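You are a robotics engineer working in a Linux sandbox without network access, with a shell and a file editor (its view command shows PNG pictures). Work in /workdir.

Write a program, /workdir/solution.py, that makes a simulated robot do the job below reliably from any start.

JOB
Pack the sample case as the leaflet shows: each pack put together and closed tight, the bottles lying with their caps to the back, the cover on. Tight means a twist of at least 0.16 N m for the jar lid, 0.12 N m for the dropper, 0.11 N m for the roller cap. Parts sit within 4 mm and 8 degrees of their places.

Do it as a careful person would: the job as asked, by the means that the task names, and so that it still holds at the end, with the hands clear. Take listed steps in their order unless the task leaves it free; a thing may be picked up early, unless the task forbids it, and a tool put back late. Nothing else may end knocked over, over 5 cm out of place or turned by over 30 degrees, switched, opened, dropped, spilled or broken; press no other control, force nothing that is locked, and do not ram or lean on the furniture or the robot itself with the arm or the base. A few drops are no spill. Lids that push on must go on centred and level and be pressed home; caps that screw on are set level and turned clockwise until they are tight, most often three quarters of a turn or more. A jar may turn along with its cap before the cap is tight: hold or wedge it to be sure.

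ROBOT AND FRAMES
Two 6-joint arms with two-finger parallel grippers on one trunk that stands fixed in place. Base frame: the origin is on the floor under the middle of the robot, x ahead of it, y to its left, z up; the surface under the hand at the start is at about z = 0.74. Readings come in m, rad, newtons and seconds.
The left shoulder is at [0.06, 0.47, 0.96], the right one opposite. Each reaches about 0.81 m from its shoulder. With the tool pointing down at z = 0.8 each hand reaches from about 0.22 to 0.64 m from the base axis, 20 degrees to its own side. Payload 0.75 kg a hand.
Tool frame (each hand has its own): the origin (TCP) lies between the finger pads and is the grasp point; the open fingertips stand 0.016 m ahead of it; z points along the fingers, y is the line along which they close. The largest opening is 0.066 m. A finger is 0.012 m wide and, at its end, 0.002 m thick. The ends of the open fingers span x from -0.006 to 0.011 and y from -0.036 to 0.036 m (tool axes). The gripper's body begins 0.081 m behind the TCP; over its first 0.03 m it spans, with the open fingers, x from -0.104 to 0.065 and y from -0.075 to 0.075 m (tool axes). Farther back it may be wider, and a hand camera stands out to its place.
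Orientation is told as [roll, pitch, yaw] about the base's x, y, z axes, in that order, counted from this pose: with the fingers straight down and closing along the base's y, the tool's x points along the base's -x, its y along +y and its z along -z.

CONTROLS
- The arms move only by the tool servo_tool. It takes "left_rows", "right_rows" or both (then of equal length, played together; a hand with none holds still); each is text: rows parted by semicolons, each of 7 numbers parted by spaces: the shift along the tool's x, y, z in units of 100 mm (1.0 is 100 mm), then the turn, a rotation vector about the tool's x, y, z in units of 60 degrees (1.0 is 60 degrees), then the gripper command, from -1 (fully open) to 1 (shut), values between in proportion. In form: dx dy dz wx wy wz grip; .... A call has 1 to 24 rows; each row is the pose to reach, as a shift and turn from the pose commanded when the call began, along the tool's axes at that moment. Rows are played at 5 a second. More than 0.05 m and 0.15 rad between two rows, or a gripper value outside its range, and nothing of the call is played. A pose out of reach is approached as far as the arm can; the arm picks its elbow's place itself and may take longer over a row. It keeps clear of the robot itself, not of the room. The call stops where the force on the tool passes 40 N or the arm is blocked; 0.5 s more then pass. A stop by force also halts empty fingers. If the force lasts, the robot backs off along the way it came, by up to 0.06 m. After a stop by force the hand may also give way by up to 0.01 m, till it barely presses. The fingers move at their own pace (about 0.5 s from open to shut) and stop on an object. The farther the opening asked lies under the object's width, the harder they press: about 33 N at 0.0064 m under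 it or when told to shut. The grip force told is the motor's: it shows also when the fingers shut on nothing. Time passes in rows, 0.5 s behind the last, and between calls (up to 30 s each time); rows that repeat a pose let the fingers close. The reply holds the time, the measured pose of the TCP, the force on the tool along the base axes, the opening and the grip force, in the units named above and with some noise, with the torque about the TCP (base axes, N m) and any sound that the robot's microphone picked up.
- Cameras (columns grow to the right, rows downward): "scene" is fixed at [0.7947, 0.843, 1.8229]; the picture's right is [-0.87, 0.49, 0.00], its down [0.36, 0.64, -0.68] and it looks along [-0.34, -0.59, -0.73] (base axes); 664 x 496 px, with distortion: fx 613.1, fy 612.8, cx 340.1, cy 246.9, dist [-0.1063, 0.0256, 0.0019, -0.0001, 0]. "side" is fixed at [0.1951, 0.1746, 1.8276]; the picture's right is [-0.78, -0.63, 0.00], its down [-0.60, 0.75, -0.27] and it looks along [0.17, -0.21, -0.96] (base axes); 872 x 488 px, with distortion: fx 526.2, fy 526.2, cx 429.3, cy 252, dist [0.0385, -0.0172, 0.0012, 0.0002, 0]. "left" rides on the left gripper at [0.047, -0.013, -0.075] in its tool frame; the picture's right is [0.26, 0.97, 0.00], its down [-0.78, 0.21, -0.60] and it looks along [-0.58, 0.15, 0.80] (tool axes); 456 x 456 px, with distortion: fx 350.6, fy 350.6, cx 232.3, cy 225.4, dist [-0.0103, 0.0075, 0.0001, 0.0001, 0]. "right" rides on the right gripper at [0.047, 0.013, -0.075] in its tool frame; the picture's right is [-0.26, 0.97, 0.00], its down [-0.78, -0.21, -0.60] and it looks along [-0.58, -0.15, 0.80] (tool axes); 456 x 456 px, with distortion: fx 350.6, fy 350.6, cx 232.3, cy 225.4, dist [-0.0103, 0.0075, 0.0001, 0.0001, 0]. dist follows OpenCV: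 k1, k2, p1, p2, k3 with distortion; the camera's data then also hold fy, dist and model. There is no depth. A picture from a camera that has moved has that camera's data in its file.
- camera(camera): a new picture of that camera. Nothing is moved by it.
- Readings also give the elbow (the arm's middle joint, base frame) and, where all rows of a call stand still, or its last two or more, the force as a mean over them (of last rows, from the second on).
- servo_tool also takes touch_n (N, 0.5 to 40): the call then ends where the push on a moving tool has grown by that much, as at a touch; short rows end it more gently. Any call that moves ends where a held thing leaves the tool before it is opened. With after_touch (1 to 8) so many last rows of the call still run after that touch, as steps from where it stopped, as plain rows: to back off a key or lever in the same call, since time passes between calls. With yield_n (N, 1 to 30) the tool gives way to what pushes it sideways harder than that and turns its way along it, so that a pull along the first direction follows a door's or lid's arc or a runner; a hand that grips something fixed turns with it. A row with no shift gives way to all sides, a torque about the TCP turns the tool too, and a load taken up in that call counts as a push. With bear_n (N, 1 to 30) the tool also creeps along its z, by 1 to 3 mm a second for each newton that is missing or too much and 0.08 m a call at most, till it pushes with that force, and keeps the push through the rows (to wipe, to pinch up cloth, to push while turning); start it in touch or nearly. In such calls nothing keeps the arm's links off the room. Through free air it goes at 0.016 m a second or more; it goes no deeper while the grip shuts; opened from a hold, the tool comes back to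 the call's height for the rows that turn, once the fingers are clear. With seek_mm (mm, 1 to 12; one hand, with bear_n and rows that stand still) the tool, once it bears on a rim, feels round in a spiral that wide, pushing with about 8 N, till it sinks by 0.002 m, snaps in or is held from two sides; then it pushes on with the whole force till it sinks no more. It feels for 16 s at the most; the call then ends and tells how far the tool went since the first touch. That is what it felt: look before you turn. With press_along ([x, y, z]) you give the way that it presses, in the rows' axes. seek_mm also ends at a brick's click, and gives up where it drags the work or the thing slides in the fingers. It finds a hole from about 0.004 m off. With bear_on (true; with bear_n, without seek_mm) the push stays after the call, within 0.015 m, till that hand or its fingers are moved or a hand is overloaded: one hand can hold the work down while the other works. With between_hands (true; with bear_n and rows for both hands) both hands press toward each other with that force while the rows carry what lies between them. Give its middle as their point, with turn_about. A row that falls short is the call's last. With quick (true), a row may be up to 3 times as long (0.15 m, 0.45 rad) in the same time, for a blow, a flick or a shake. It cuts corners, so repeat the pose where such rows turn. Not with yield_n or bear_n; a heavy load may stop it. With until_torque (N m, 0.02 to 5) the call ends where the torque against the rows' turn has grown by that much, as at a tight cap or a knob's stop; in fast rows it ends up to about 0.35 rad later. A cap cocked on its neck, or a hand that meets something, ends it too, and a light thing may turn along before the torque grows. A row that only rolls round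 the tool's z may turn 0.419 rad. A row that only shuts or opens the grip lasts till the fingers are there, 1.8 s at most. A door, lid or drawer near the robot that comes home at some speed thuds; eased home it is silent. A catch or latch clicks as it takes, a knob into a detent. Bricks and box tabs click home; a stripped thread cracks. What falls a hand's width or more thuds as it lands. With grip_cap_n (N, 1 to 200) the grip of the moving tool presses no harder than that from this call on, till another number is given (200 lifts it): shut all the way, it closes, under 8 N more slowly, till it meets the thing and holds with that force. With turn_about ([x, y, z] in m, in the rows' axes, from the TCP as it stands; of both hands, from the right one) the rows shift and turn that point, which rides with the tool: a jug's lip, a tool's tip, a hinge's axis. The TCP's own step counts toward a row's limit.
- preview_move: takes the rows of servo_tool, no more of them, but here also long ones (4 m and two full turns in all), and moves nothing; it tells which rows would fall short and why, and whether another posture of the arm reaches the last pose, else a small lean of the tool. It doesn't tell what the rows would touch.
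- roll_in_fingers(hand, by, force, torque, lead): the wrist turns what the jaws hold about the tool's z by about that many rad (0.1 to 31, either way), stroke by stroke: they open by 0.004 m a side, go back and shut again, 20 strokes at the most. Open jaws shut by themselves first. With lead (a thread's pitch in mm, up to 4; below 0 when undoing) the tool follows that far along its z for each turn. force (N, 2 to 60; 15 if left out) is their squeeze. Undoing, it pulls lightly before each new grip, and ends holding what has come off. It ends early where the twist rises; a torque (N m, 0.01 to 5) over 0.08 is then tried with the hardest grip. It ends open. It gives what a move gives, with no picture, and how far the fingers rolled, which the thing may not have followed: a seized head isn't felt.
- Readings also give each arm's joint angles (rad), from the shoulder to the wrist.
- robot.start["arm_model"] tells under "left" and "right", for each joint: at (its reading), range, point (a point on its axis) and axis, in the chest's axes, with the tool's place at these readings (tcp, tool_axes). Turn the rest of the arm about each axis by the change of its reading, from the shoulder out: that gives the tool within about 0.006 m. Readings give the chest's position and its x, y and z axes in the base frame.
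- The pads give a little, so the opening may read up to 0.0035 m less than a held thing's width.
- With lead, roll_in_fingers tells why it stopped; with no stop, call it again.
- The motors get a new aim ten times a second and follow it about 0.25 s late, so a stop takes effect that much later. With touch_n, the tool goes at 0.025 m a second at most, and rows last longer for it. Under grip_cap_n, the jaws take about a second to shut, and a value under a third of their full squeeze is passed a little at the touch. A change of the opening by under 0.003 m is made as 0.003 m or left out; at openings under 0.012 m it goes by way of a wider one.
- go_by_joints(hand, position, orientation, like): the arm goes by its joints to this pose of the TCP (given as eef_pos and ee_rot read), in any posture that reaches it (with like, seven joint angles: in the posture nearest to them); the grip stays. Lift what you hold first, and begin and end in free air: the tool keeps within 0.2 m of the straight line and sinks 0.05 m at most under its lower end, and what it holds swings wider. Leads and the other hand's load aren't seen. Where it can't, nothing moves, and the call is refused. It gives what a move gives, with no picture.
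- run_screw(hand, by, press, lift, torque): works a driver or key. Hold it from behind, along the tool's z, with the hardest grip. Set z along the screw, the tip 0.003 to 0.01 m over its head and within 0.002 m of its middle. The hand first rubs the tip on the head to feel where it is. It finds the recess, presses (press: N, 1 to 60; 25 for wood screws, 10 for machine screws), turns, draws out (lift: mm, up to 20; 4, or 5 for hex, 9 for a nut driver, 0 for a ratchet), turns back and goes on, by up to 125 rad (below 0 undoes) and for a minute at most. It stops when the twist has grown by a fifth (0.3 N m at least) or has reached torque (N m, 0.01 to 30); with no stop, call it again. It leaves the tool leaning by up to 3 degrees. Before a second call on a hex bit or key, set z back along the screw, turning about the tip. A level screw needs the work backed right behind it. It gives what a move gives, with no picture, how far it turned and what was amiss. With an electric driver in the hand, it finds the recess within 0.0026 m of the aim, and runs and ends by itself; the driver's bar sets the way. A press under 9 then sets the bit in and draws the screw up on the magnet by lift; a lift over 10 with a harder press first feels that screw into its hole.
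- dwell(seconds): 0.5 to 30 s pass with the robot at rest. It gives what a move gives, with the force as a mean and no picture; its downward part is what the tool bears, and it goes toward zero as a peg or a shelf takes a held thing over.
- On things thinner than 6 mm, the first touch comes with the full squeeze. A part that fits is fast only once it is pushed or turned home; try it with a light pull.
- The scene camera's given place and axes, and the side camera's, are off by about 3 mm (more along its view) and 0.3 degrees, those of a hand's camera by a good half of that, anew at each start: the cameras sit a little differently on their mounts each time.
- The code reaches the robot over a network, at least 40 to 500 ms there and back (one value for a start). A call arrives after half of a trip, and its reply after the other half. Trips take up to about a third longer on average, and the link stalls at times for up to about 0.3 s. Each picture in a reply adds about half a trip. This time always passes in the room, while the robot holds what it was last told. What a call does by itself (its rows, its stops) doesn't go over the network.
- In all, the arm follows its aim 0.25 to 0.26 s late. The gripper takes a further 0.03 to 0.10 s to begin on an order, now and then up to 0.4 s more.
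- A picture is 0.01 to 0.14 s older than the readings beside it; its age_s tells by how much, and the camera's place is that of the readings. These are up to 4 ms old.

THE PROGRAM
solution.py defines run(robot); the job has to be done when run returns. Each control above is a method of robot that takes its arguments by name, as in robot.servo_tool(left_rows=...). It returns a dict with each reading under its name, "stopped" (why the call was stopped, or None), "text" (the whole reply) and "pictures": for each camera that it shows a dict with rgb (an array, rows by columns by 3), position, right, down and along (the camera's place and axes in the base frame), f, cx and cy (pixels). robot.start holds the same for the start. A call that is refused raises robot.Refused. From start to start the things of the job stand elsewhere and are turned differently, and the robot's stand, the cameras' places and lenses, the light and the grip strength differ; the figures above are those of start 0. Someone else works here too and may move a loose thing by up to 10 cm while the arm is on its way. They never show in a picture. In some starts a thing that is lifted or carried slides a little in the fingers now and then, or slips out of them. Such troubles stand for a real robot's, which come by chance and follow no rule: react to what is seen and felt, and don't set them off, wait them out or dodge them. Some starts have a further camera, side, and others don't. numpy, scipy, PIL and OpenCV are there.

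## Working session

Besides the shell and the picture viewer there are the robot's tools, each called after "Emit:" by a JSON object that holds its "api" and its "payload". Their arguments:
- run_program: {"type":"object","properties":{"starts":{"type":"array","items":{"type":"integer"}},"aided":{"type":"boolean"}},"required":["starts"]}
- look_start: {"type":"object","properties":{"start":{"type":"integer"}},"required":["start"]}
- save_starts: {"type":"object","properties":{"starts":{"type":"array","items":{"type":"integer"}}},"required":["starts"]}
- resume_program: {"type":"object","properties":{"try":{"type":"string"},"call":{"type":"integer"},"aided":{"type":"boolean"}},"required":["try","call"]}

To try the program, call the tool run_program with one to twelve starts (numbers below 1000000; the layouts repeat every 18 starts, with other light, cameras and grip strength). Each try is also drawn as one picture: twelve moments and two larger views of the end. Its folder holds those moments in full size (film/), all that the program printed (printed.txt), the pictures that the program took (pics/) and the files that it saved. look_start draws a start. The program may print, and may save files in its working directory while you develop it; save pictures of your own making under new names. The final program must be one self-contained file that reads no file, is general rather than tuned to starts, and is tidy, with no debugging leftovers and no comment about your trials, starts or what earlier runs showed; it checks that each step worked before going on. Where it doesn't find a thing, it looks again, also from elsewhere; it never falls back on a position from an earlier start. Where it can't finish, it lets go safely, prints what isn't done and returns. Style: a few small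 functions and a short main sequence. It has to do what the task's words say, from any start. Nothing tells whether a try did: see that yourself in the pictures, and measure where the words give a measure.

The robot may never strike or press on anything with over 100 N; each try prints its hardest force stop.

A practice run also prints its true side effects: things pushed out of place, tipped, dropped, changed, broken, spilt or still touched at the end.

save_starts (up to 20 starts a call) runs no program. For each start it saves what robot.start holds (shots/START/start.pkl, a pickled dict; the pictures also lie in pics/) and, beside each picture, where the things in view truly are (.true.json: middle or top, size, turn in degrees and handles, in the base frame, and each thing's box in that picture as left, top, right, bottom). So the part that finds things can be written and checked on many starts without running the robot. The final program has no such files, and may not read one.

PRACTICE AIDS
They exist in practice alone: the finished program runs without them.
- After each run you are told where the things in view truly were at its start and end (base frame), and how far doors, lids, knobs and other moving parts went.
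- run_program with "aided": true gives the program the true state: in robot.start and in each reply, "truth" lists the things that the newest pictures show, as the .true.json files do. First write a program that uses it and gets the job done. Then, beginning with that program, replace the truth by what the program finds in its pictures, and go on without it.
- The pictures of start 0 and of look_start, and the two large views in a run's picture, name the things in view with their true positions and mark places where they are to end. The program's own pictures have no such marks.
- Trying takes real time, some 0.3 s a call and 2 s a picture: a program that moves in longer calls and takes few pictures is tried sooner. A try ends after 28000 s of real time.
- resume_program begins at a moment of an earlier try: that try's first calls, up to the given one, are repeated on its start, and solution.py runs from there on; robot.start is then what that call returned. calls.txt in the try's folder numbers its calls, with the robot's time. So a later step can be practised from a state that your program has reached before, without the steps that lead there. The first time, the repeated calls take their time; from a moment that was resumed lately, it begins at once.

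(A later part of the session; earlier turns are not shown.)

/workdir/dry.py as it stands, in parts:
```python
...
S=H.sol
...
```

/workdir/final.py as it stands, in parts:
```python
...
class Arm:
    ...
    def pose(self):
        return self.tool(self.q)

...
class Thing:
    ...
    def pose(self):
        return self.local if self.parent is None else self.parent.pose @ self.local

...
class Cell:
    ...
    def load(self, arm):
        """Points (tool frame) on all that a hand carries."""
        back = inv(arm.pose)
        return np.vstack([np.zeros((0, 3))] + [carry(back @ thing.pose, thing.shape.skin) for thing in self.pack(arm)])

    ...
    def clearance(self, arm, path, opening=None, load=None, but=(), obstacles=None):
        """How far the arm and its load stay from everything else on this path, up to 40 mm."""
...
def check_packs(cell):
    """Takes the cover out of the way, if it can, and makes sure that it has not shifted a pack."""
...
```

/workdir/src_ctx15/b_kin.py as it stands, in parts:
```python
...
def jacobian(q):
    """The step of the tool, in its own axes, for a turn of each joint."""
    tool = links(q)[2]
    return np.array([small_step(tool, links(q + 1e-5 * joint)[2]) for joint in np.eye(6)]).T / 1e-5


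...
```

```bash
cd /workdir; for r in runs/061*; do echo $r; awk '/== put_in_cover/{f=1} f&&/lowered/' $r/log.txt | cut -c1-150 | head -3; done; sed -n 1244p runs/061_start262/log.txt; grep lowered runs/061_start262/log.txt | cut -c1-170 | head -40
```

```text
runs/061_start252
runs/061_start257
[1348 2614s cpu295]     lowered [4.3, 1.9, 1.3, 2.4, 0.6, 0.6, -0.7, 0.2, -0.3] [0.69, -0.04, -0.33] tips 64.184 over 0.335
runs/061_start261
[1247 2332s cpu483]     lowered [3.9, 3.1, 2.0, 1.9, 2.4, 2.7, 2.4, 2.5, 1.0] [-1.18, -0.44, -0.84] tips 61.853 over 0.842
runs/061_start262
[1454 2390s cpu298]     lowered [2.9, 1.2, -1.4, -2.5, -2.8, -4.3, -4.8] [-0.12, 0.54, -4.84] tips 77.995 over 15.629
[1458 2394s cpu298]     lowered [0.1, -5.0] [-0.35, 1.66, -4.99] tips 88.901 over 26.43
[1462 2397s cpu298]     lowered [-1.0, -5.2] [-0.48, -0.24, -5.25] tips 96.467 over 34.033
runs/061_start263
[1289 2486s cpu279]     lowered [0.1, -0.7, -1.4, -2.3, -4.1, -3.1, -3.2, -3.7, -3.6] [-0.88, -0.9, -4.07] tips 67.012 over 4.066
runs/061_start264
[1622 2916s cpu326]     lowered [1.5, 1.3, 3.7, 1.2, -0.1, 1.6, -0.2, -1.7, -1.2] [0.65, -1.02, -2.19] tips 65.219 over 2.188
runs/061_start265
[1212 2213s cpu261]     lowered [1.1, 0.7, 2.6, 1.7, 1.5, 0.1, -0.7, -1.3, 0.2] [0.77, -0.86, -2.22] tips 65.517 over 2.22
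runs/061_start266
[1247 2155s cpu260]     lowered [-0.6, -3.4, -1.9, -4.0, -3.2, -3.4, -3.7, -3.9, -4.2] [0.57, 0.55, -4.29] tips 65.77 over 4.294
runs/061_start267
[1261 2443s cpu433]     lowered [1.1, -2.0, 1.6, 1.6, 0.0, 0.5, -0.1, 0.4, 0.3] [-0.07, 0.17, -1.12] tips 62.295 over 1.125
runs/061_start268
[1193 2049s cpu279]     lowered [1.0, 1.8, 1.2, 1.5, 2.2, 2.7, 1.9, 1.7, 0.5] [-1.09, -1.58, -0.7] tips 63.15 over 0.698
runs/061_start269
[1287 2282s cpu316]     lowered [-0.5, 1.2, 1.7, 1.1, -0.7, 0.7, 1.4, 1.2, 0.5] [-0.53, -0.64, -1.27] tips 63.26 over 1.275
[1509 2440s cpu299]   said servo_tool ['stopped in row 4 (left hand): the force on the tool passed its limit at 40 N (the readings are from after the stop); the commanded pose is now the measured one'] [[0.749, 0.899, 0.0, 0.738, 0.199, 0.878, 2.806], [0.222, -0.457, 0.0, 2.047, 0.002, 1.548, 0.223]]
[314 723s cpu194]     lowered [1.4, -3.4, -0.4, 0.0, -1.0] [-0.18, 0.61, -3.24] tips 27.688 over 3.241
[362 792s cpu199]     lowered [-0.3, -0.3, -2.3, -0.6, -0.5, -1.7, -1.4, -4.4] [-0.51, 0.41, -7.59] tips 43.865 over 7.589
[405 857s cpu202]     lowered [-4.5] [-0.39, 0.09, -4.54] tips 53.654 over 14.543
[409 864s cpu202]     lowered [-2.7, -1.8, -2.9] [1.98, -1.31, -5.15] tips 44.303 over 5.154
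[450 925s cpu206]     lowered [-2.1, 1.4, -0.1] [-0.58, 0.72, -2.24] tips 41.858 over 2.242
[570 1091s cpu211]     lowered [4.4, 2.3, 1.7, 0.5, 0.4] [0.33, -0.92, -1.58] tips 37.528 over 1.583
[613 1160s cpu216]     lowered [0.5, 0.6] [-0.34, -0.44, -2.66] tips -45.874 over 2.656
[674 1249s cpu232]     lowered [-1.6, -1.9, -2.4, -2.8, -2.6, -2.5, -2.8, -3.1, -2.9, -2.4, -2.8, -2.4, -1.9, -2.6, -1.8, -2.8, -2.1, -2.2] [-1.0, 0.18, -5.73] tips 73.95
[784 1418s cpu243]     lowered [-0.2, 1.8, -0.3, -0.5, -2.5] [1.62, -1.87, -4.25] tips 19.028 over 4.25
[832 1480s cpu246]     lowered [-0.8, 0.5, 0.3, 0.3, -0.3] [-1.29, 0.13, -2.58] tips 20.38 over 2.58
[989 1694s cpu256]     lowered [-1.2, 0.7, -0.4, -0.4, -3.5] [-3.34, 1.55, -6.88] tips 23.667 over 6.878
[990 1697s cpu256]     lowered [-6.9] [-2.55, 1.51, -6.91] tips 23.792 over 6.909
[997 1704s cpu256]     lowered [1.2, 0.4, 0.3, -3.3] [-3.59, -1.79, -7.34] tips 23.95 over 7.335
[1004 1710s cpu256]     lowered [1.2, 1.3, 0.9, -2.9] [-4.19, 1.26, -6.37] tips 23.431 over 6.367
[1006 1714s cpu256]     lowered [-3.3] [-2.83, -0.8, -3.4] tips 20.494 over 3.398
[1023 1734s cpu257]     lowered [-0.0, -1.0] [-1.2, 0.39, -4.11] tips 72.035 over 4.111
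[1072 1795s cpu259]     lowered [-2.7, -1.3, -2.7, -3.5, -4.0, -5.9] [-1.35, 0.23, -5.89] tips 35.356 over 9.723
[1074 1799s cpu259]     lowered [-1.2] [-0.19, -0.86, -3.5] tips 29.668 over 3.501
[1192 1990s cpu270]     lowered [0.5, 0.7, -0.0, -0.8] [-1.13, 0.57, -2.2] tips 27.117 over 2.204
[1194 1992s cpu270]     lowered [-2.2, 0.6] [2.07, 0.33, 0.33] tips 24.667 over -0.326
[1197 1995s cpu270]     lowered [0.3, 0.4, -2.1] [-0.51, -1.42, -5.05] tips 19.818 over 5.051
[1245 2059s cpu273]     lowered [0.1, -1.4, -1.5, -0.7, -2.2, -0.4] [0.48, 0.92, -1.77] tips 10.364 over 1.767
[1264 2083s cpu274]     lowered [-1.0, -0.2] [-0.08, -1.03, -3.27] tips 88.054 over 3.274
[1304 2143s cpu279]     lowered [0.5, -0.1] [0.1, 0.42, -3.3] tips -33.193 over 3.297
[1342 2208s cpu282]     lowered [0.3, 0.1, -1.3, -0.7, -1.5] [-1.68, -0.05, 0.01] tips 30.039 over -0.008
[1344 2210s cpu282]     lowered [0.0, 0.9] [0.93, 0.14, 0.78] tips 29.173 over -0.781
[1348 2214s cpu282]     lowered [0.8, -0.3, -1.4, -3.8] [-2.67, -0.43, -5.84] tips 25.384 over 5.844
[1401 2304s cpu287]     lowered [0.3, -0.7, 0.8, -0.6] [-1.21, -0.54, -2.05] tips 26.8 over 2.048
[1454 2390s cpu298]     lowered [2.9, 1.2, -1.4, -2.5, -2.8, -4.3, -4.8] [-0.12, 0.54, -4.84] tips 77.995 over 15.629
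[1458 2394s cpu298]     lowered [0.1, -5.0] [-0.35, 1.66, -4.99] tips 88.901 over 26.43
[1462 2397s cpu298]     lowered [-1.0, -5.2] [-0.48, -0.24, -5.25] tips 96.467 over 34.033
[1465 2400s cpu298]     lowered [-5.5] [0.16, 0.09, -5.52] tips 100.262 over 37.9
[1472 2405s cpu298]     lowered [-0.3, -2.2, -5.8] [-1.39, -1.41, -5.82] tips 93.468 over 31.007
[1478 2410s cpu298]     lowered [-3.0, -4.1, -5.9] [-0.53, 1.64, -5.94] tips 93.615 over 31.124
[1485 2417s cpu299]     lowered [1.1, 2.1, -1.7, -4.9] [-0.31, -0.93, -4.87] tips 88.926 over 26.463
[1490 2421s cpu299]     lowered [-4.5, -6.1] [-0.26, 1.77, -6.06] tips 97.282 over 34.843
[1497 2428s cpu299]     lowered [-0.1, -4.3, -2.2, -4.6] [-1.83, -0.08, -4.59] tips 88.568 over 26.174
[1502 2432s cpu299]     lowered [-0.9, -1.5, -5.3] [0.28, 0.95, -5.32] tips 92.98 over 30.51
[1505 2435s cpu299]     lowered [-4.5] [0.47, 0.19, -4.55] tips 99.294 over 36.928
[1532 2471s cpu300]     lowered [-1.8, -1.5] [-0.61, 0.7, -3.3] tips 59.158 over 3.303
```

```bash
cd /workdir; sed -n 1300,1420p runs/061_start262/log.txt | grep -v "  adjust" | cut -c1-200; sed -n '1444,1522p' runs/061_start262/calls.txt | cut -c1-150 | head -90
```

```text
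[1564 2525s cpu308] seated? roller bottle 4.753 3.249
[1564 2525s cpu308]     true? roller bottle d=[2.3, -4.1, 0.1] tilt 90/90 yaw -0/91
[1571 2540s cpu310] seated? perfume bottle 4.197 2.949
[1571 2540s cpu310]     true? perfume bottle d=[2.4, -4.1, 0.2] tilt 90/90 yaw 0/-89
[1578 2556s cpu312] seated? compact 9.747 5.727
[1578 2556s cpu312]     true? compact d=[1.7, -4.5, -0.1] tilt 0/0
[1590 2584s cpu315] grasp cover left 1.357 [-0.04, 0.7, -0.08, -0.88, 1.32, -1.05]
[1595 2595s cpu315]     true? cover d=[7.4, -2.9, 0.1] tilt 0/0
[1599 2600s cpu315]   closed on cover 23.4 [0.49, -0.51, -0.29]
[1602 2602s cpu315]   held cover [] [] [0.0, -0.0, -0.0, -0.0, -0.0, 0.0]
[1609 2619s cpu315]   held cover [] [] [0.0, -0.0, -0.0, -0.0, -0.0, 0.0]
[1616 2634s cpu321]     true? cover d=[2.8, -4.0, -2.5] tilt 1/0 case d=[1.6, -3.7, 0.1] tilt 0/0
[1629 2653s cpu322]     lowered [0.8, -0.1, 0.6, -0.3, -0.9, -1.1, -0.2, 1.1, 0.6] [0.53, -0.95, -0.01] tips 58.997 over 0.015
[1642 2681s cpu324] seated? cover 4.974 2.537
[1642 2681s cpu324]     true? cover d=[2.2, -5.3, 0.3] tilt 0/0
[1643 2688s cpu324] END left: []
1444 2373.6 s servo_tool
1445 2381.5 s servo_tool
1446 2382.3 s servo_tool
1447 2383.2 s servo_tool
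1448 2383.9 s servo_tool
1449 2385.0 s servo_tool
1450 2386.0 s servo_tool
1451 2387.0 s servo_tool
1452 2387.9 s servo_tool
1453 2388.9 s servo_tool
1454 2389.9 s servo_tool
1455 2390.9 s servo_tool
1456 2391.7 s servo_tool
1457 2392.5 s servo_tool
1458 2393.5 s servo_tool
1459 2394.5 s servo_tool
1460 2395.3 s servo_tool
1461 2396.1 s servo_tool
1462 2397.0 s servo_tool
1463 2397.9 s servo_tool
1464 2398.7 s servo_tool
1465 2399.5 s servo_tool
1466 2400.2 s servo_tool
1467 2401.0 s servo_tool
1468 2401.8 s servo_tool
1469 2402.6 s servo_tool
1470 2403.4 s servo_tool
1471 2404.3 s servo_tool
1472 2405.3 s servo_tool
1473 2406.1 s servo_tool
1474 2407.0 s servo_tool
1475 2407.7 s servo_tool
1476 2408.5 s servo_tool
1477 2409.5 s servo_tool
1478 2410.5 s servo_tool
1479 2411.3 s servo_tool
1480 2412.2 s servo_tool
1481 2413.2 s servo_tool
1482 2414.0 s servo_tool
1483 2415.1 s servo_tool
1484 2416.0 s servo_tool
1485 2417.0 s servo_tool
1486 2418.0 s servo_tool
1487 2418.8 s servo_tool
1488 2419.5 s servo_tool
1489 2420.3 s servo_tool
1490 2421.3 s servo_tool
1491 2422.1 s servo_tool
1492 2422.8 s servo_tool
1493 2423.6 s servo_tool
1494 2424.5 s servo_tool
1495 2425.7 s servo_tool
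1496 2426.7 s servo_tool
1497 2427.6 s servo_tool
1498 2428.6 s servo_tool
1499 2429.4 s servo_tool
1500 2430.6 s servo_tool
1501 2431.5 s servo_tool
1502 2432.5 s servo_tool
1503 2433.3 s servo_tool
1504 2434.1 s servo_tool
1505 2434.8 s servo_tool
1506 2435.6 s go_by_joints
1507 2437.6 s servo_tool
1508 2438.4 s go_by_joints
1509 2439.7 s servo_tool
1510 2440.5 s go_by_joints
1511 2441.3 s go_by_joints
1512 2442.8 s servo_tool
1513 2443.5 s go_by_joints
1514 2444.3 s go_by_joints
1515 2445.9 s servo_tool
1516 2446.7 s go_by_joints
1517 2447.5 s go_by_joints
1518 2449.0 s servo_tool
1519 2449.8 s go_by_joints
1520 2450.5 s go_by_joints
1521 2452.7 s servo_tool
1522 2458.1 s servo_tool
```

```bash
cd /workdir; sed -n '1244p;1247p;1250p;1253p' runs/061_start262/log.txt | cut -c200-420; cat src/b_kin.py | sed -n 1,90p; cat > t40.py <<'EOF'
from dry import *
cell,_=pickle.load(open(glob.glob('runs/061_start262/cp_1508*')[0],'rb')); a=cell.left
print(a.q.round(3),a.goal.round(3),a.force,a.torque,a.pose.round(3),a.trails.round(4))
print(np.linalg.svd(jacobian(a.q))[1])
print('leaflet',cell['leaflet'].pose.round(3), cell.clearance(a,[a.q]))
_sw=S.Arm.swing
def sw(arm,q): print('swing',arm.name,arm.goal.round(2),q.round(2)); _sw(arm,q)
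S.Arm.swing=sw
S.check_packs(cell)
for c in('1511','1514','1517','1520'):
    cell,_=pickle.load(open(glob.glob(f'runs/061_start262/cp_{c}*')[0],'rb')); a=cell.left
    print(c,a.q.round(3),a.goal.round(3),a.force,a.torque,a.pose[:3,3].round(3),cell.clearance(a,[a.q]))
EOF
python3 t40.py 2>&1 | cut -c1-200
```

```text
'] [[0.749, 0.899, 0.0, 0.738, 0.199, 0.878, 2.806], [0.222, -0.457, 0.0, 2.047, 0.002, 1.548, 0.223]]
'] [[0.749, 0.892, 0.0, 0.749, 0.194, 0.878, 2.806], [0.22, -0.457, 0.0, 2.047, 0.002, 1.548, 0.222]]
'] [[0.749, 0.878, 0.0, 0.757, 0.19, 0.878, 2.806], [0.22, -0.457, 0.0, 2.047, 0.002, 1.548, 0.222]]
'] [[0.749, 0.867, 0.0, 0.777, 0.187, 0.874, 2.805], [0.222, -0.457, 0.0, 2.047, 0.002, 1.548, 0.222]]


# ---------------------------------------------------------------- the arms' geometry

UPPER_ARM, FOREARM, HAND = np.array([0.05955, 0, 0.3]), 0.3, 0.2
LOWEST = np.array([-1.9, -1.815, -1.2, -3.054, 0.15, -3.054])
HIGHEST = np.array([1.9, 1.222, 1.536, 3.054, 2.199, 3.054])
TO_ELBOW, TO_WRIST, TO_TOOL = shift(UPPER_ARM), shift(X * FOREARM), frame(X * HAND, X, Y)
DOWN = frame([0, 0, 0], -Z, Y)


def links(q):
    """The poses of upper arm, forearm and tool, seen from the shoulder."""
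    upper = turn(Z * q[0]) @ turn(Y * q[1])
    fore = upper @ TO_ELBOW @ turn(Y * q[2])
    return upper, fore, fore @ TO_WRIST @ turn(X * q[3]) @ turn(Y * q[4]) @ turn(X * q[5]) @ TO_TOOL


def posture(pose):
    """The joint angles, wrist bent forward, that put the tool there, seen from the shoulder; None if it is too far."""
    wrist = pose[:3, 3] - pose[:3, 2] * HAND
    far, upper = norm(wrist), norm(UPPER_ARM)
    if not 0.1 < far < upper + FOREARM:
        return None
    rise = np.arcsin(wrist[2] / far)
    waist = np.arctan2(wrist[1], wrist[0])
    shoulder = angle(UPPER_ARM, X) - rise - np.arccos((upper ** 2 + far ** 2 - FOREARM ** 2) / (2 * upper * far))
    slope = np.arccos((FOREARM ** 2 + far ** 2 - upper ** 2) / (2 * FOREARM * far)) - rise
    m = (turn(Z * waist) @ turn(Y * slope))[:3, :3].T @ pose[:3, :3] @ TO_TOOL[:3, :3].T
    return np.array([waist, shoulder, slope - shoulder, np.arctan2(m[1, 0], -m[2, 0]),
                     np.arccos(np.clip(m[0, 0], -1, 1)), np.arctan2(m[0, 1], m[0, 2])])


def is_sound(q, margin):
    """Whether the joints are clear of their ends, and the wrist of the waist's axis."""
    outreach = carry(links(q)[1], X * FOREARM) @ heading(q[0])
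    return (q > LOWEST + margin).all() and (q < HIGHEST - margin).all() and outreach > 0.09 + margin / 4


def jacobian(q):
    """The step of the tool, in its own axes, for a turn of each joint."""
    tool = links(q)[2]
    return np.array([small_step(tool, links(q + 1e-5 * joint)[2]) for joint in np.eye(6)]).T / 1e-5


def sag_and_slack(q):
    """How far each soft joint hangs off its command, and how far its friction lets it trail to either side."""
    _, fore, tool = links(q)
    outward = heading(q[0])
    load = (9.05 * fore[:3, 3] + 12.5 * carry(fore, X * FOREARM) + 0.7 * tool[:3, 2]) @ outward
    sag = [0, 3.18 * load, 6 * fore[:3, 0] @ outward, 0, 0, 0]
    return np.array(sag) / 1000, np.array([2.2, 10 + 1.1 * load, 4.5, 2.5, 3, 3]) / 1000


def finger(side, back):
    """The corners (mm) of a shut finger, from its tip back to the sections given as (z, x from, x to, y from, y to)."""
    sections = [(16.4, -1.6, 8.4, 0.2, 2.0), (-39, -21.1, 19.5, 5.4, 25.8), *back]
    return np.array([(x, side * y, z) for z, x0, x1, y0, y1 in sections for x in (x0, x1) for y in (y0, y1)])


def finger_balls():
    """Balls (x, y, z, radius) that fill the shut finger on the side of +y."""
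    rows = []
    for z, count in ((15.5, 4), (12, 4), (8, 4), (3, 3), (-4, 3), (-13, 3), (-25, 2), (-41, 2), (-62, 3)):
        x0, x1, y0, y1 = (np.interp(-z, (-16.4, 39, 62), ends) for ends in
                          ((-1.6, -21, -32), (8.4, 19.5, 32), (0.2, 5.4, 6), (2, 26, 28)))
        radius = (y1 - y0) / 2
        rows += [(x, y0 + radius, z, radius) for x in np.linspace(x0 + radius, x1 - radius, count)]
    return np.array(rows) * MM


PADS = np.array([3, 0, 10]) * MM
FINGER_TIPS = [Shape(finger(side, []), step=1.5, cut=-30) for side in (1, -1)]
FINGERS = [Shape(finger(side, []), finger(side, [(-52, -28, 31, 5.5, 28), (-76, -32, 30, 6, 28)])[4:], step=9)
           for side in (1, -1)]
PALM = Shape(block(60, 154, -114, -76), block(84, 84, -230, -114), block(80, 46, -150, -90, x=-76), step=30)
FINGER_BALLS = finger_balls()
PALM_BALLS = np.array([(x, y, -96, 21) for x in (-12, 12) for y in (-60, -36, -12, 12, 36, 60)]
                      + [(53, y, -82, 15) for y in (-13, 13)] + [(-86, y, -118, 29) for y in (-5, 5)]
                      + [(-45, 0, -122, 20), (0, 0, -130, 36), (0, 0, -165, 45), (0, 0, -200, 45)]) * MM
FOREARM_BALLS = np.array([(0, 0, 0, 95)] + [(x, 0, 0, 45) for x in np.arange(50, 300, 50)]) * MM
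CAMERA = {side: frame([0.0474, -0.0126 * side, -0.0758 + 0.0006 * side], [-0.5767, 0.1531 * side, 0.8025],
                      [-0.7756, 0.2059 * side, -0.5967]) for side in (1, -1)}
[-0.749  0.91  -0.837 -0.205  0.879 -2.801] [-0.751  0.906 -0.831 -0.206  0.867 -2.803] [-1.5  0.4 -8.5] [-0.22 -0.13  0.02] [[ 0.376 -0.868  0.325  0.544]
 [-0.675 -0.497 -0.545 -0.027]
 [ 0.634 -0.014 -0.773  0.922]
 [ 0.     0.     0.     1.   ]] [[-0.0002 -0.0047 -0.0007  0.      0.      0.    ]
 [-0.     -0.0022  0.0019  0.      0.      0.    ]]
[1.88573189 1.48839539 1.10603027 0.38652661 0.27007089 0.06398925]
leaflet [[ 1.     0.03  -0.     0.69 ]
 [-0.03   1.     0.    -0.001]
 [ 0.    -0.     1.     0.75 ]
 [ 0.     0.     0.     1.   ]] 0.04
swing left [-0.75  0.91 -0.83 -0.21  0.87 -2.8 ] [-0.75  0.71 -0.83 -0.21  0.87 -2.8 ]
swing left [-0.75  0.71 -0.83 -0.21  0.87 -2.8 ] [-0.73  0.42 -0.17  0.76  1.31  1.18]
swing left [-0.73  0.42 -0.17  0.76  1.31  1.18] [-0.73  0.62 -0.17  0.76  1.31  1.18]
[6 14s cpu1]   held cover [] [] [-0.0, 0.0, -0.0, 0.0, 0.0, -0.0]
[9 19s cpu1]     lowered [0.0, 0.0] [0.0, 0.0, 0.0] tips 55.715 over -0.0
1511 [-0.748  0.9   -0.832 -0.197  0.881 -2.806] [-0.748  0.899 -0.832 -0.199  0.878 -2.807] [ 1.9 -2.5 -2. ] [-0.05  0.07  0.03] [ 0.545 -0.026  0.927] 0.04
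1514 [-0.749  0.891 -0.818 -0.193  0.879 -2.807] [-0.749  0.891 -0.822 -0.194  0.878 -2.806] [10.2 -9.8 -1.2] [ 0.04  0.16 -0.04] [ 0.544 -0.024  0.927] 0.04
1517 [-0.749  0.877 -0.81  -0.189  0.878 -2.806] [-0.748  0.877 -0.812 -0.19   0.88  -2.807] [10.7 -8.3 -0.1] [ 0.06  0.17 -0.04] [ 0.544 -0.023  0.933] 0.04
1520 [-0.748  0.867 -0.79  -0.187  0.877 -2.806] [-0.749  0.867 -0.794 -0.187  0.875 -2.806] [ 8.3 -7.2 -1. ] [ 0.1   0.27 -0.03] [ 0.542 -0.021  0.932] 0.04
```

```bash
cd /workdir; ls runs/061_start252/looks | awk -F. '$1>500 && $1<625' | tr '\n' ' '; cat lv.py; cat shots/0/pics/*scene.true.json 2>/dev/null | head -c 600
```

```text
0503.pkl 0511.pkl 0514.pkl 0517.pkl 0520.pkl 0523.pkl 0526.pkl 0529.pkl 0532.pkl 0537.pkl 0540.pkl 0543.pkl 0546.pkl 0549.pkl 0553.pkl 0556.pkl 0559.pkl 0562.pkl 0565.pkl 0568.pkl 0571.pkl 0574.pkl 0578.pkl 0581.pkl 0584.pkl 0587.pkl 0590.pkl 0593.pkl 0596.pkl 0599.pkl 0602.pkl 0605.pkl 0610.pkl 0614.pkl 0619.pkl 0622.pkl """dev: python3 lv.py RUN thing[,thing] half k cols call call ... -> view/a.png: crops of looks (raw | overlay)"""
import harness as H,sys,glob,numpy as np,cv2
from sol import *
run,names,half,k,cols=sys.argv[1],sys.argv[2].split(','),int(sys.argv[3]),float(sys.argv[4]),int(sys.argv[5]); tiles=[]
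for c in sys.argv[6:]:
    fs=sorted(glob.glob(f'runs/{run}/looks/*.pkl')); f=min(fs,key=lambda f:abs(int(f[-8:-4])-int(c)))
    cell,v=H.replay(f); th=[cell[n] for n in names if cell[n].known]; t=v.truth.get(names[0])
    if cell[names[0]].known: p=v.project(carry(cell[names[0]].seen(v),cell[names[0]].shape.middle))
    else: p=v.project(carry(inv(v.pose),np.array(t['centre'])))
    im=cv2.getRectSubPix((255*(v.rgb/255)**.8).astype(np.uint8),(2*half,2*half),tuple(map(float,p))); im=cv2.resize(im,None,fx=k,fy=k,interpolation=cv2.INTER_CUBIC)
    for x in th:
        for q in v.project(carry(x.seen(v),v.outline(x.shape,x.seen(v),[x])[0])): cv2.circle(im,tuple(np.int32(np.round((q-p+half)*k-.5))),1,(255,0,0),-1)
    cv2.putText(im,f[-8:-4],(3,14),0,.5,(255,255,0),1); tiles.append(im)
while len(tiles)%cols: tiles.append(0*tiles[0])
cv2.imwrite('view/a.png',np.vstack([np.hstack(tiles[i:i+cols]) for i in range(0,len(tiles),cols)])[...,::-1])
{"time_s": 0.0, "things": [{"name": "cream jar", "centre": [0.368, 0.353, 0.766], "size": [0.051, 0.051, 0.032], "yaw": -46.0, "tilt": 0, "foot_top_z": [0.75, 0.782], "box": [391, 360, 418, 390]}, {"name": "inner cup", "centre": [0.39, 0.081, 0.764], "size": [0.046, 0.046, 0.028], "yaw": 134.0, "tilt": 0, "foot_top_z": [0.75, 0.778], "box": [317, 274, 338, 297]}, {"name": "jar liner", "centre": [0.412, 0.242, 0.754], "size": [0.046, 0.046, 0.008], "yaw": -90.0, "tilt": 0, "foot_top_z": [0.75, 0.758], "box": [345, 336, 368, 355]}, {"name": "dropper bottle", "centre": [0.37, -0.296, 0.788], "siz
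```

```bash
cd /workdir; python3 lv.py 061_start252 jar 100 1.7 4 511 514 537 540 546 549 1080 1095
```

```text
(no output)
```

View /workdir/view/a.png

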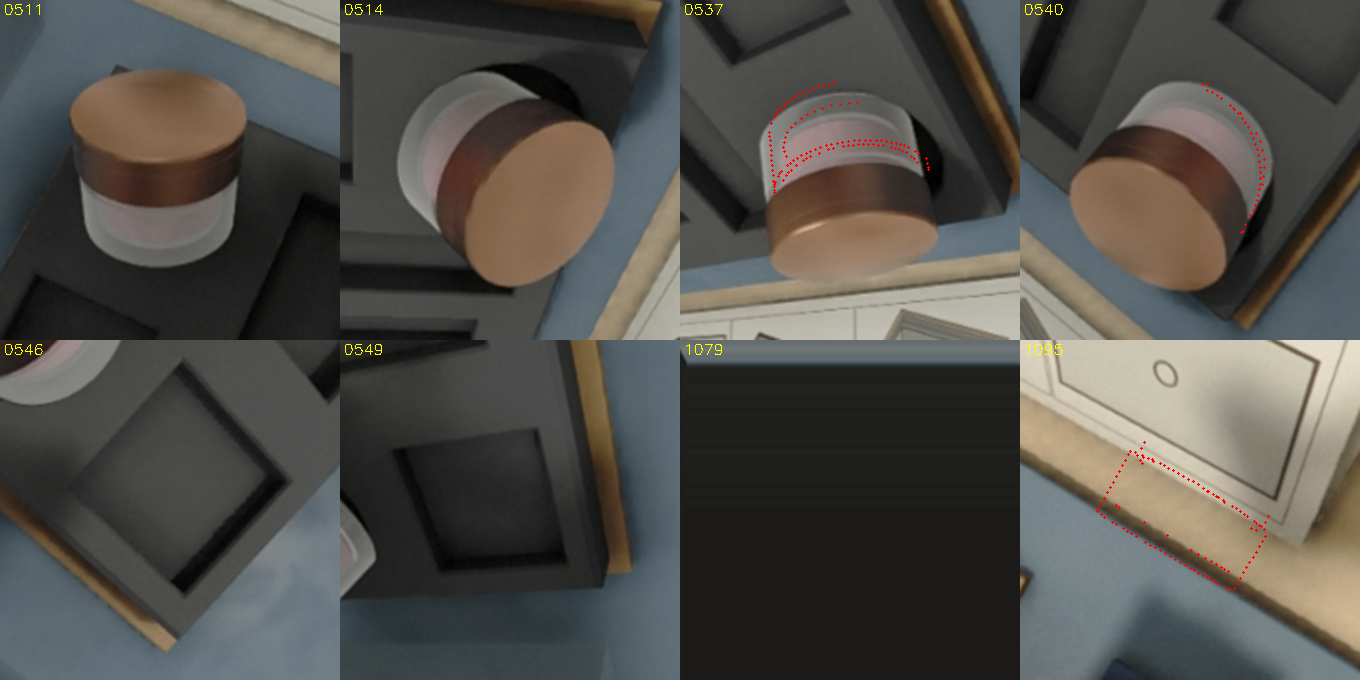

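```bash
cd /workdir; cat src/a_geom.py; sed -n 1,74p src/c_vision.py
```

```text
"""Packs the sample case as its leaflet shows, with two arms and their hand cameras.

Everything is found by fitting the edges of known shapes to pictures. The arms and their cameras are
first calibrated on the case; each grasp, joint and placement is then measured again at close range.
"""
import itertools
from collections import Counter, namedtuple
from contextlib import contextmanager, suppress
from functools import lru_cache

import cv2
import numpy as np
from scipy.optimize import least_squares
from scipy.spatial import ConvexHull
from scipy.spatial.distance import cdist
from scipy.spatial.transform import Rotation

MM, DEG = 0.001, np.pi / 180
X, Y, Z = np.eye(3)
norm, inv = np.linalg.norm, np.linalg.inv


class Trouble(Exception):
    """A step did not work; it may be tried again."""


# ---------------------------------------------------------------- poses (4 x 4 matrices)

def screw(step):
    """The pose that shifts by step[:3] and turns by the rotation vector step[3:]."""
    pose = np.eye(4)
    pose[:3, :3] = cv2.Rodrigues(np.array(step[3:], float))[0]
    pose[:3, 3] = step[:3]
    return pose


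def unscrew(pose):
    return np.r_[pose[:3, 3], Rotation.from_matrix(pose[:3, :3]).as_rotvec()]


def small_step(a, b):
    """The step from pose a to the nearby pose b, in a's axes."""
    m = a[:3, :3].T @ b[:3, :3]
    return np.r_[(b[:3, 3] - a[:3, 3]) @ a[:3, :3], np.array([m[2, 1] - m[1, 2], m[0, 2] - m[2, 0], m[1, 0] - m[0, 1]]) / 2]


def shift(by):
    pose = np.eye(4)
    pose[:3, 3] = by
    return pose


def turn(by):
    return screw([0, 0, 0, *by])


def frame(origin, z, y):
    """The pose at origin with this z axis and its y axis as near to y as may be."""
    pose = shift(origin)
    pose[:3, 2] = unit(z)
    pose[:3, 0] = unit(np.cross(y, z))
    pose[:3, 1] = np.cross(pose[:3, 2], pose[:3, 0])
    return pose


def carry(pose, points):
    return np.asarray(points) @ pose[:3, :3].T + pose[:3, 3]


def unit(vector):
    return np.asarray(vector) / (norm(vector, axis=-1, keepdims=True) + 1e-12)


def angle(a, b):
    return np.arccos(np.clip(unit(a) @ unit(b), -1, 1))


def heading(azimuth):
    return np.array([np.cos(azimuth), np.sin(azimuth), 0.0])


def between(a, b, share):
    return a @ screw(unscrew(inv(a) @ b) * share)


# ---------------------------------------------------------------- shapes (sizes given in mm)

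def ring(radius, z, x=0, y=0, count=48):
    return np.array([radius * heading(a) + [x, y, z] for a in np.arange(count) * 2 * np.pi / count])


def rectangle(length, width, z, x=0, y=0):
    return np.array([[x + i * length / 2, y + j * width / 2, z] for i, j in ((1, 1), (-1, 1), (-1, -1), (1, -1))])


def lathe(*profile):
    return np.vstack([ring(radius, z) for radius, z in profile])


def block(length, width, foot, top, x=0, y=0):
    return np.vstack([rectangle(length, width, z, x, y) for z in (foot, top)])


def hull_edges(hull):
    """Each edge of a convex hull as (start, end, normal of one face, normal of the other)."""
    normals = hull.equations[:, :3]
    return [(*hull.points[np.delete(corners, k)], normals[i], normals[j])
            for i, corners in enumerate(hull.simplices) for k, j in enumerate(hull.neighbors[i])
            if j > i and normals[i] @ normals[j] < 0.9999]


class Shape:
    """Convex pieces plus outlines drawn on them, with points along every edge that a camera may see."""

    def __init__(self, *pieces, marks=(), step=2.0, clear=False, cut=-np.inf):
        hulls = [ConvexHull(np.asarray(piece) * MM) for piece in pieces]
        self.planes = [np.unique(hull.equations.round(7), axis=0) for hull in hulls]
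        self.corners = np.vstack([hull.points[hull.vertices] for hull in hulls])
        self.middle = (self.corners.min(0) + self.corners.max(0)) / 2
        self.radius = norm(self.corners - self.middle, axis=1).max()
        self.pieces, self.clear = pieces, clear
        self.round = self.distance(carry(turn(Z * 0.3), self.corners)).max() < 0.3 * MM
        edges = [edge for hull in hulls for edge in hull_edges(hull)]
        edges += [(a * MM, b * MM, Z, -Z) for mark in marks for a, b in zip(mark, np.roll(mark, 1, 0))]
        samples = []
        for a, b, one, other in edges:
            count = max(1, round(norm(b - a) / (step * MM)))
            samples += [(a + (b - a) * (k + 0.5) / count, b - a, one, other) for k in range(count)]
        samples = np.array([row for row in samples if row[0][2] > cut * MM])
        self.points, self.tangents, self.faces = samples[:, 0], unit(samples[:, 1]), samples[:, 2:]
        self.sharp = (self.faces[:, 0] * self.faces[:, 1]).sum(1) < 0.45
        self.skin = self.points[np.unique((self.points / (self.radius / 4)).round(), axis=0, return_index=True)[1]]

    def distance(self, points):
        """About how far the points lie outside the shape (below zero inside)."""
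        return np.min([(points @ p[:, :3].T + p[:, 3]).max(-1) for p in self.planes], axis=0)

    def hides(self, points, eye, margin):
        """Which points cannot be seen from eye, with the shape grown by margin."""
        hidden = np.zeros(len(points), bool)
        for planes in self.planes:
            start = points @ planes[:, :3].T + planes[:, 3] - margin
            rate = (eye - points) @ planes[:, :3].T + 1e-12
            cross = -start / rate
            enter = np.where(rate < 0, cross, 0).max(1, initial=0)
            hidden |= enter < np.where(rate > 0, cross, 1).min(1, initial=1)
        return hidden

    def outline(self, eye, creases=True):
        """Points and tangents of the silhouettes and creases that show from eye."""
        front = np.einsum('nkj,nj->nk', self.faces, eye - self.points) > 0
        shown = np.flatnonzero((front[:, 0] != front[:, 1]) | (creases & self.sharp & front[:, 0]))
        shown = shown if self.clear else shown[~self.hides(self.points[shown], eye, -0.2 * MM)]
        return self.points[shown], self.tangents[shown]


# ---------------------------------------------------------------- pictures

def sample(image, pixels):
    """The image at these (column, row) places, zero outside it."""
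    flat = pixels.reshape(-1, 2).astype(np.float32)
    grid = np.pad(flat, ((0, -len(flat) % 1024 + 1024), (0, 0))).reshape(-1, 1024, 2)
    values = cv2.remap(image, grid, None, cv2.INTER_LINEAR).reshape(-1, image.shape[2])
    return values[:len(flat)].reshape(*pixels.shape[:-1], image.shape[2])


class View:
    """An undistorted picture with its edges, and the pose that its camera was said to have."""

    def __init__(self, picture):
        self.focus = np.array([picture['f'], picture.get('fy', picture['f'])])
        self.centre = np.array([picture['cx'], picture['cy']])
        matrix = np.r_[np.c_[np.diag(self.focus), self.centre], [Z]]
        self.size = np.array(picture['rgb'].shape[1::-1])
        maps = cv2.initUndistortRectifyMap(matrix, np.array(picture.get('dist', np.zeros(5)), float), None, matrix,
                                           tuple(map(int, self.size)), cv2.CV_32FC1)
        self.rgb = cv2.remap(np.uint8(picture['rgb']), *maps, cv2.INTER_CUBIC, borderMode=cv2.BORDER_REPLICATE)
        self.told = frame(picture['position'], picture['along'], picture['down'])
        self.pose = self.told
        self.blockers = []

    @lru_cache(8)
    def tensor(self):
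        """The products of the colour gradients at each pixel, and the level under which they are faint."""
        rgb = cv2.GaussianBlur(np.float32(self.rgb), (0, 0), 0.7)
        across, down = (cv2.Scharr(rgb, -1, *order, scale=1 / 32) for order in ((1, 0), (0, 1)))
        xx, xy, yy = (across * across).sum(2), (across * down).sum(2), (down * down).sum(2)
        grain = float(np.percentile((xx + yy)[::3, ::3], 30)) ** 0.5
        return np.dstack([xx, xy, yy, (0.5 + grain + 0.006 * cv2.blur(rgb.mean(2), (9, 9))) ** 2])

    @lru_cache(40)
    def flow(self, blur):
        """How clearly there is an edge at each pixel, in thousandths, as a vector at twice the angle of its normal."""
        xx, xy, yy, faint = np.moveaxis(self.tensor(), -1, 0)
        return np.int16(1000 * cv2.GaussianBlur(np.dstack([xx - yy, 2 * xy]) / (xx + yy + faint)[..., None], (0, 0), blur))

    def project(self, points):
        return points[..., :2] / np.maximum(points[..., 2:], 0.005) * self.focus + self.centre

    def inside(self, pixels, border=3):
        return ((pixels > border) & (pixels < self.size - 1 - border)).all(-1)

    def normals(self, points, tangents):
        """The directions in the picture across edges that are given in the camera's frame."""
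        along = tangents[..., :2] * points[..., 2:] - points[..., :2] * tangents[..., 2:]
        return unit(along[..., ::-1] * [1, -1])

    def hidden(self, points, but=(), extra=0.0):
        """Which points (in the camera's frame) lie behind known things other than these, grown by extra."""
        hidden = np.zeros(len(points), bool)
        for owner, shape, pose, margin in self.blockers if len(points) else ():
            middle = carry(pose, shape.middle)
            share = np.clip(points @ middle / (points ** 2).sum(1), 0, 1)
            near = norm(points * share[:, None] - middle, axis=1) < shape.radius + 0.005
            if owner not in but and near.any():
                back = inv(pose)
                hidden[near] |= shape.hides(carry(back, points[near]), back[:3, 3], margin + extra)
        return hidden

    def outline(self, shape, pose, but=(), creases=True):
        """The edge points and tangents of a shape at this pose (in the camera's frame) that are in sight."""
        points, tangents = shape.outline(inv(pose)[:3, 3], creases)
        seen = carry(pose, points)
        keep = np.unique((self.project(seen) / 3).round() @ [1, 1j], return_index=True)[1]
        keep = np.sort(keep[self.inside(self.project(seen[keep])) & (seen[keep, 2] > 0.02)])
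        keep = keep[~self.hidden(seen[keep], but)]
        return points[keep], tangents[keep]
```

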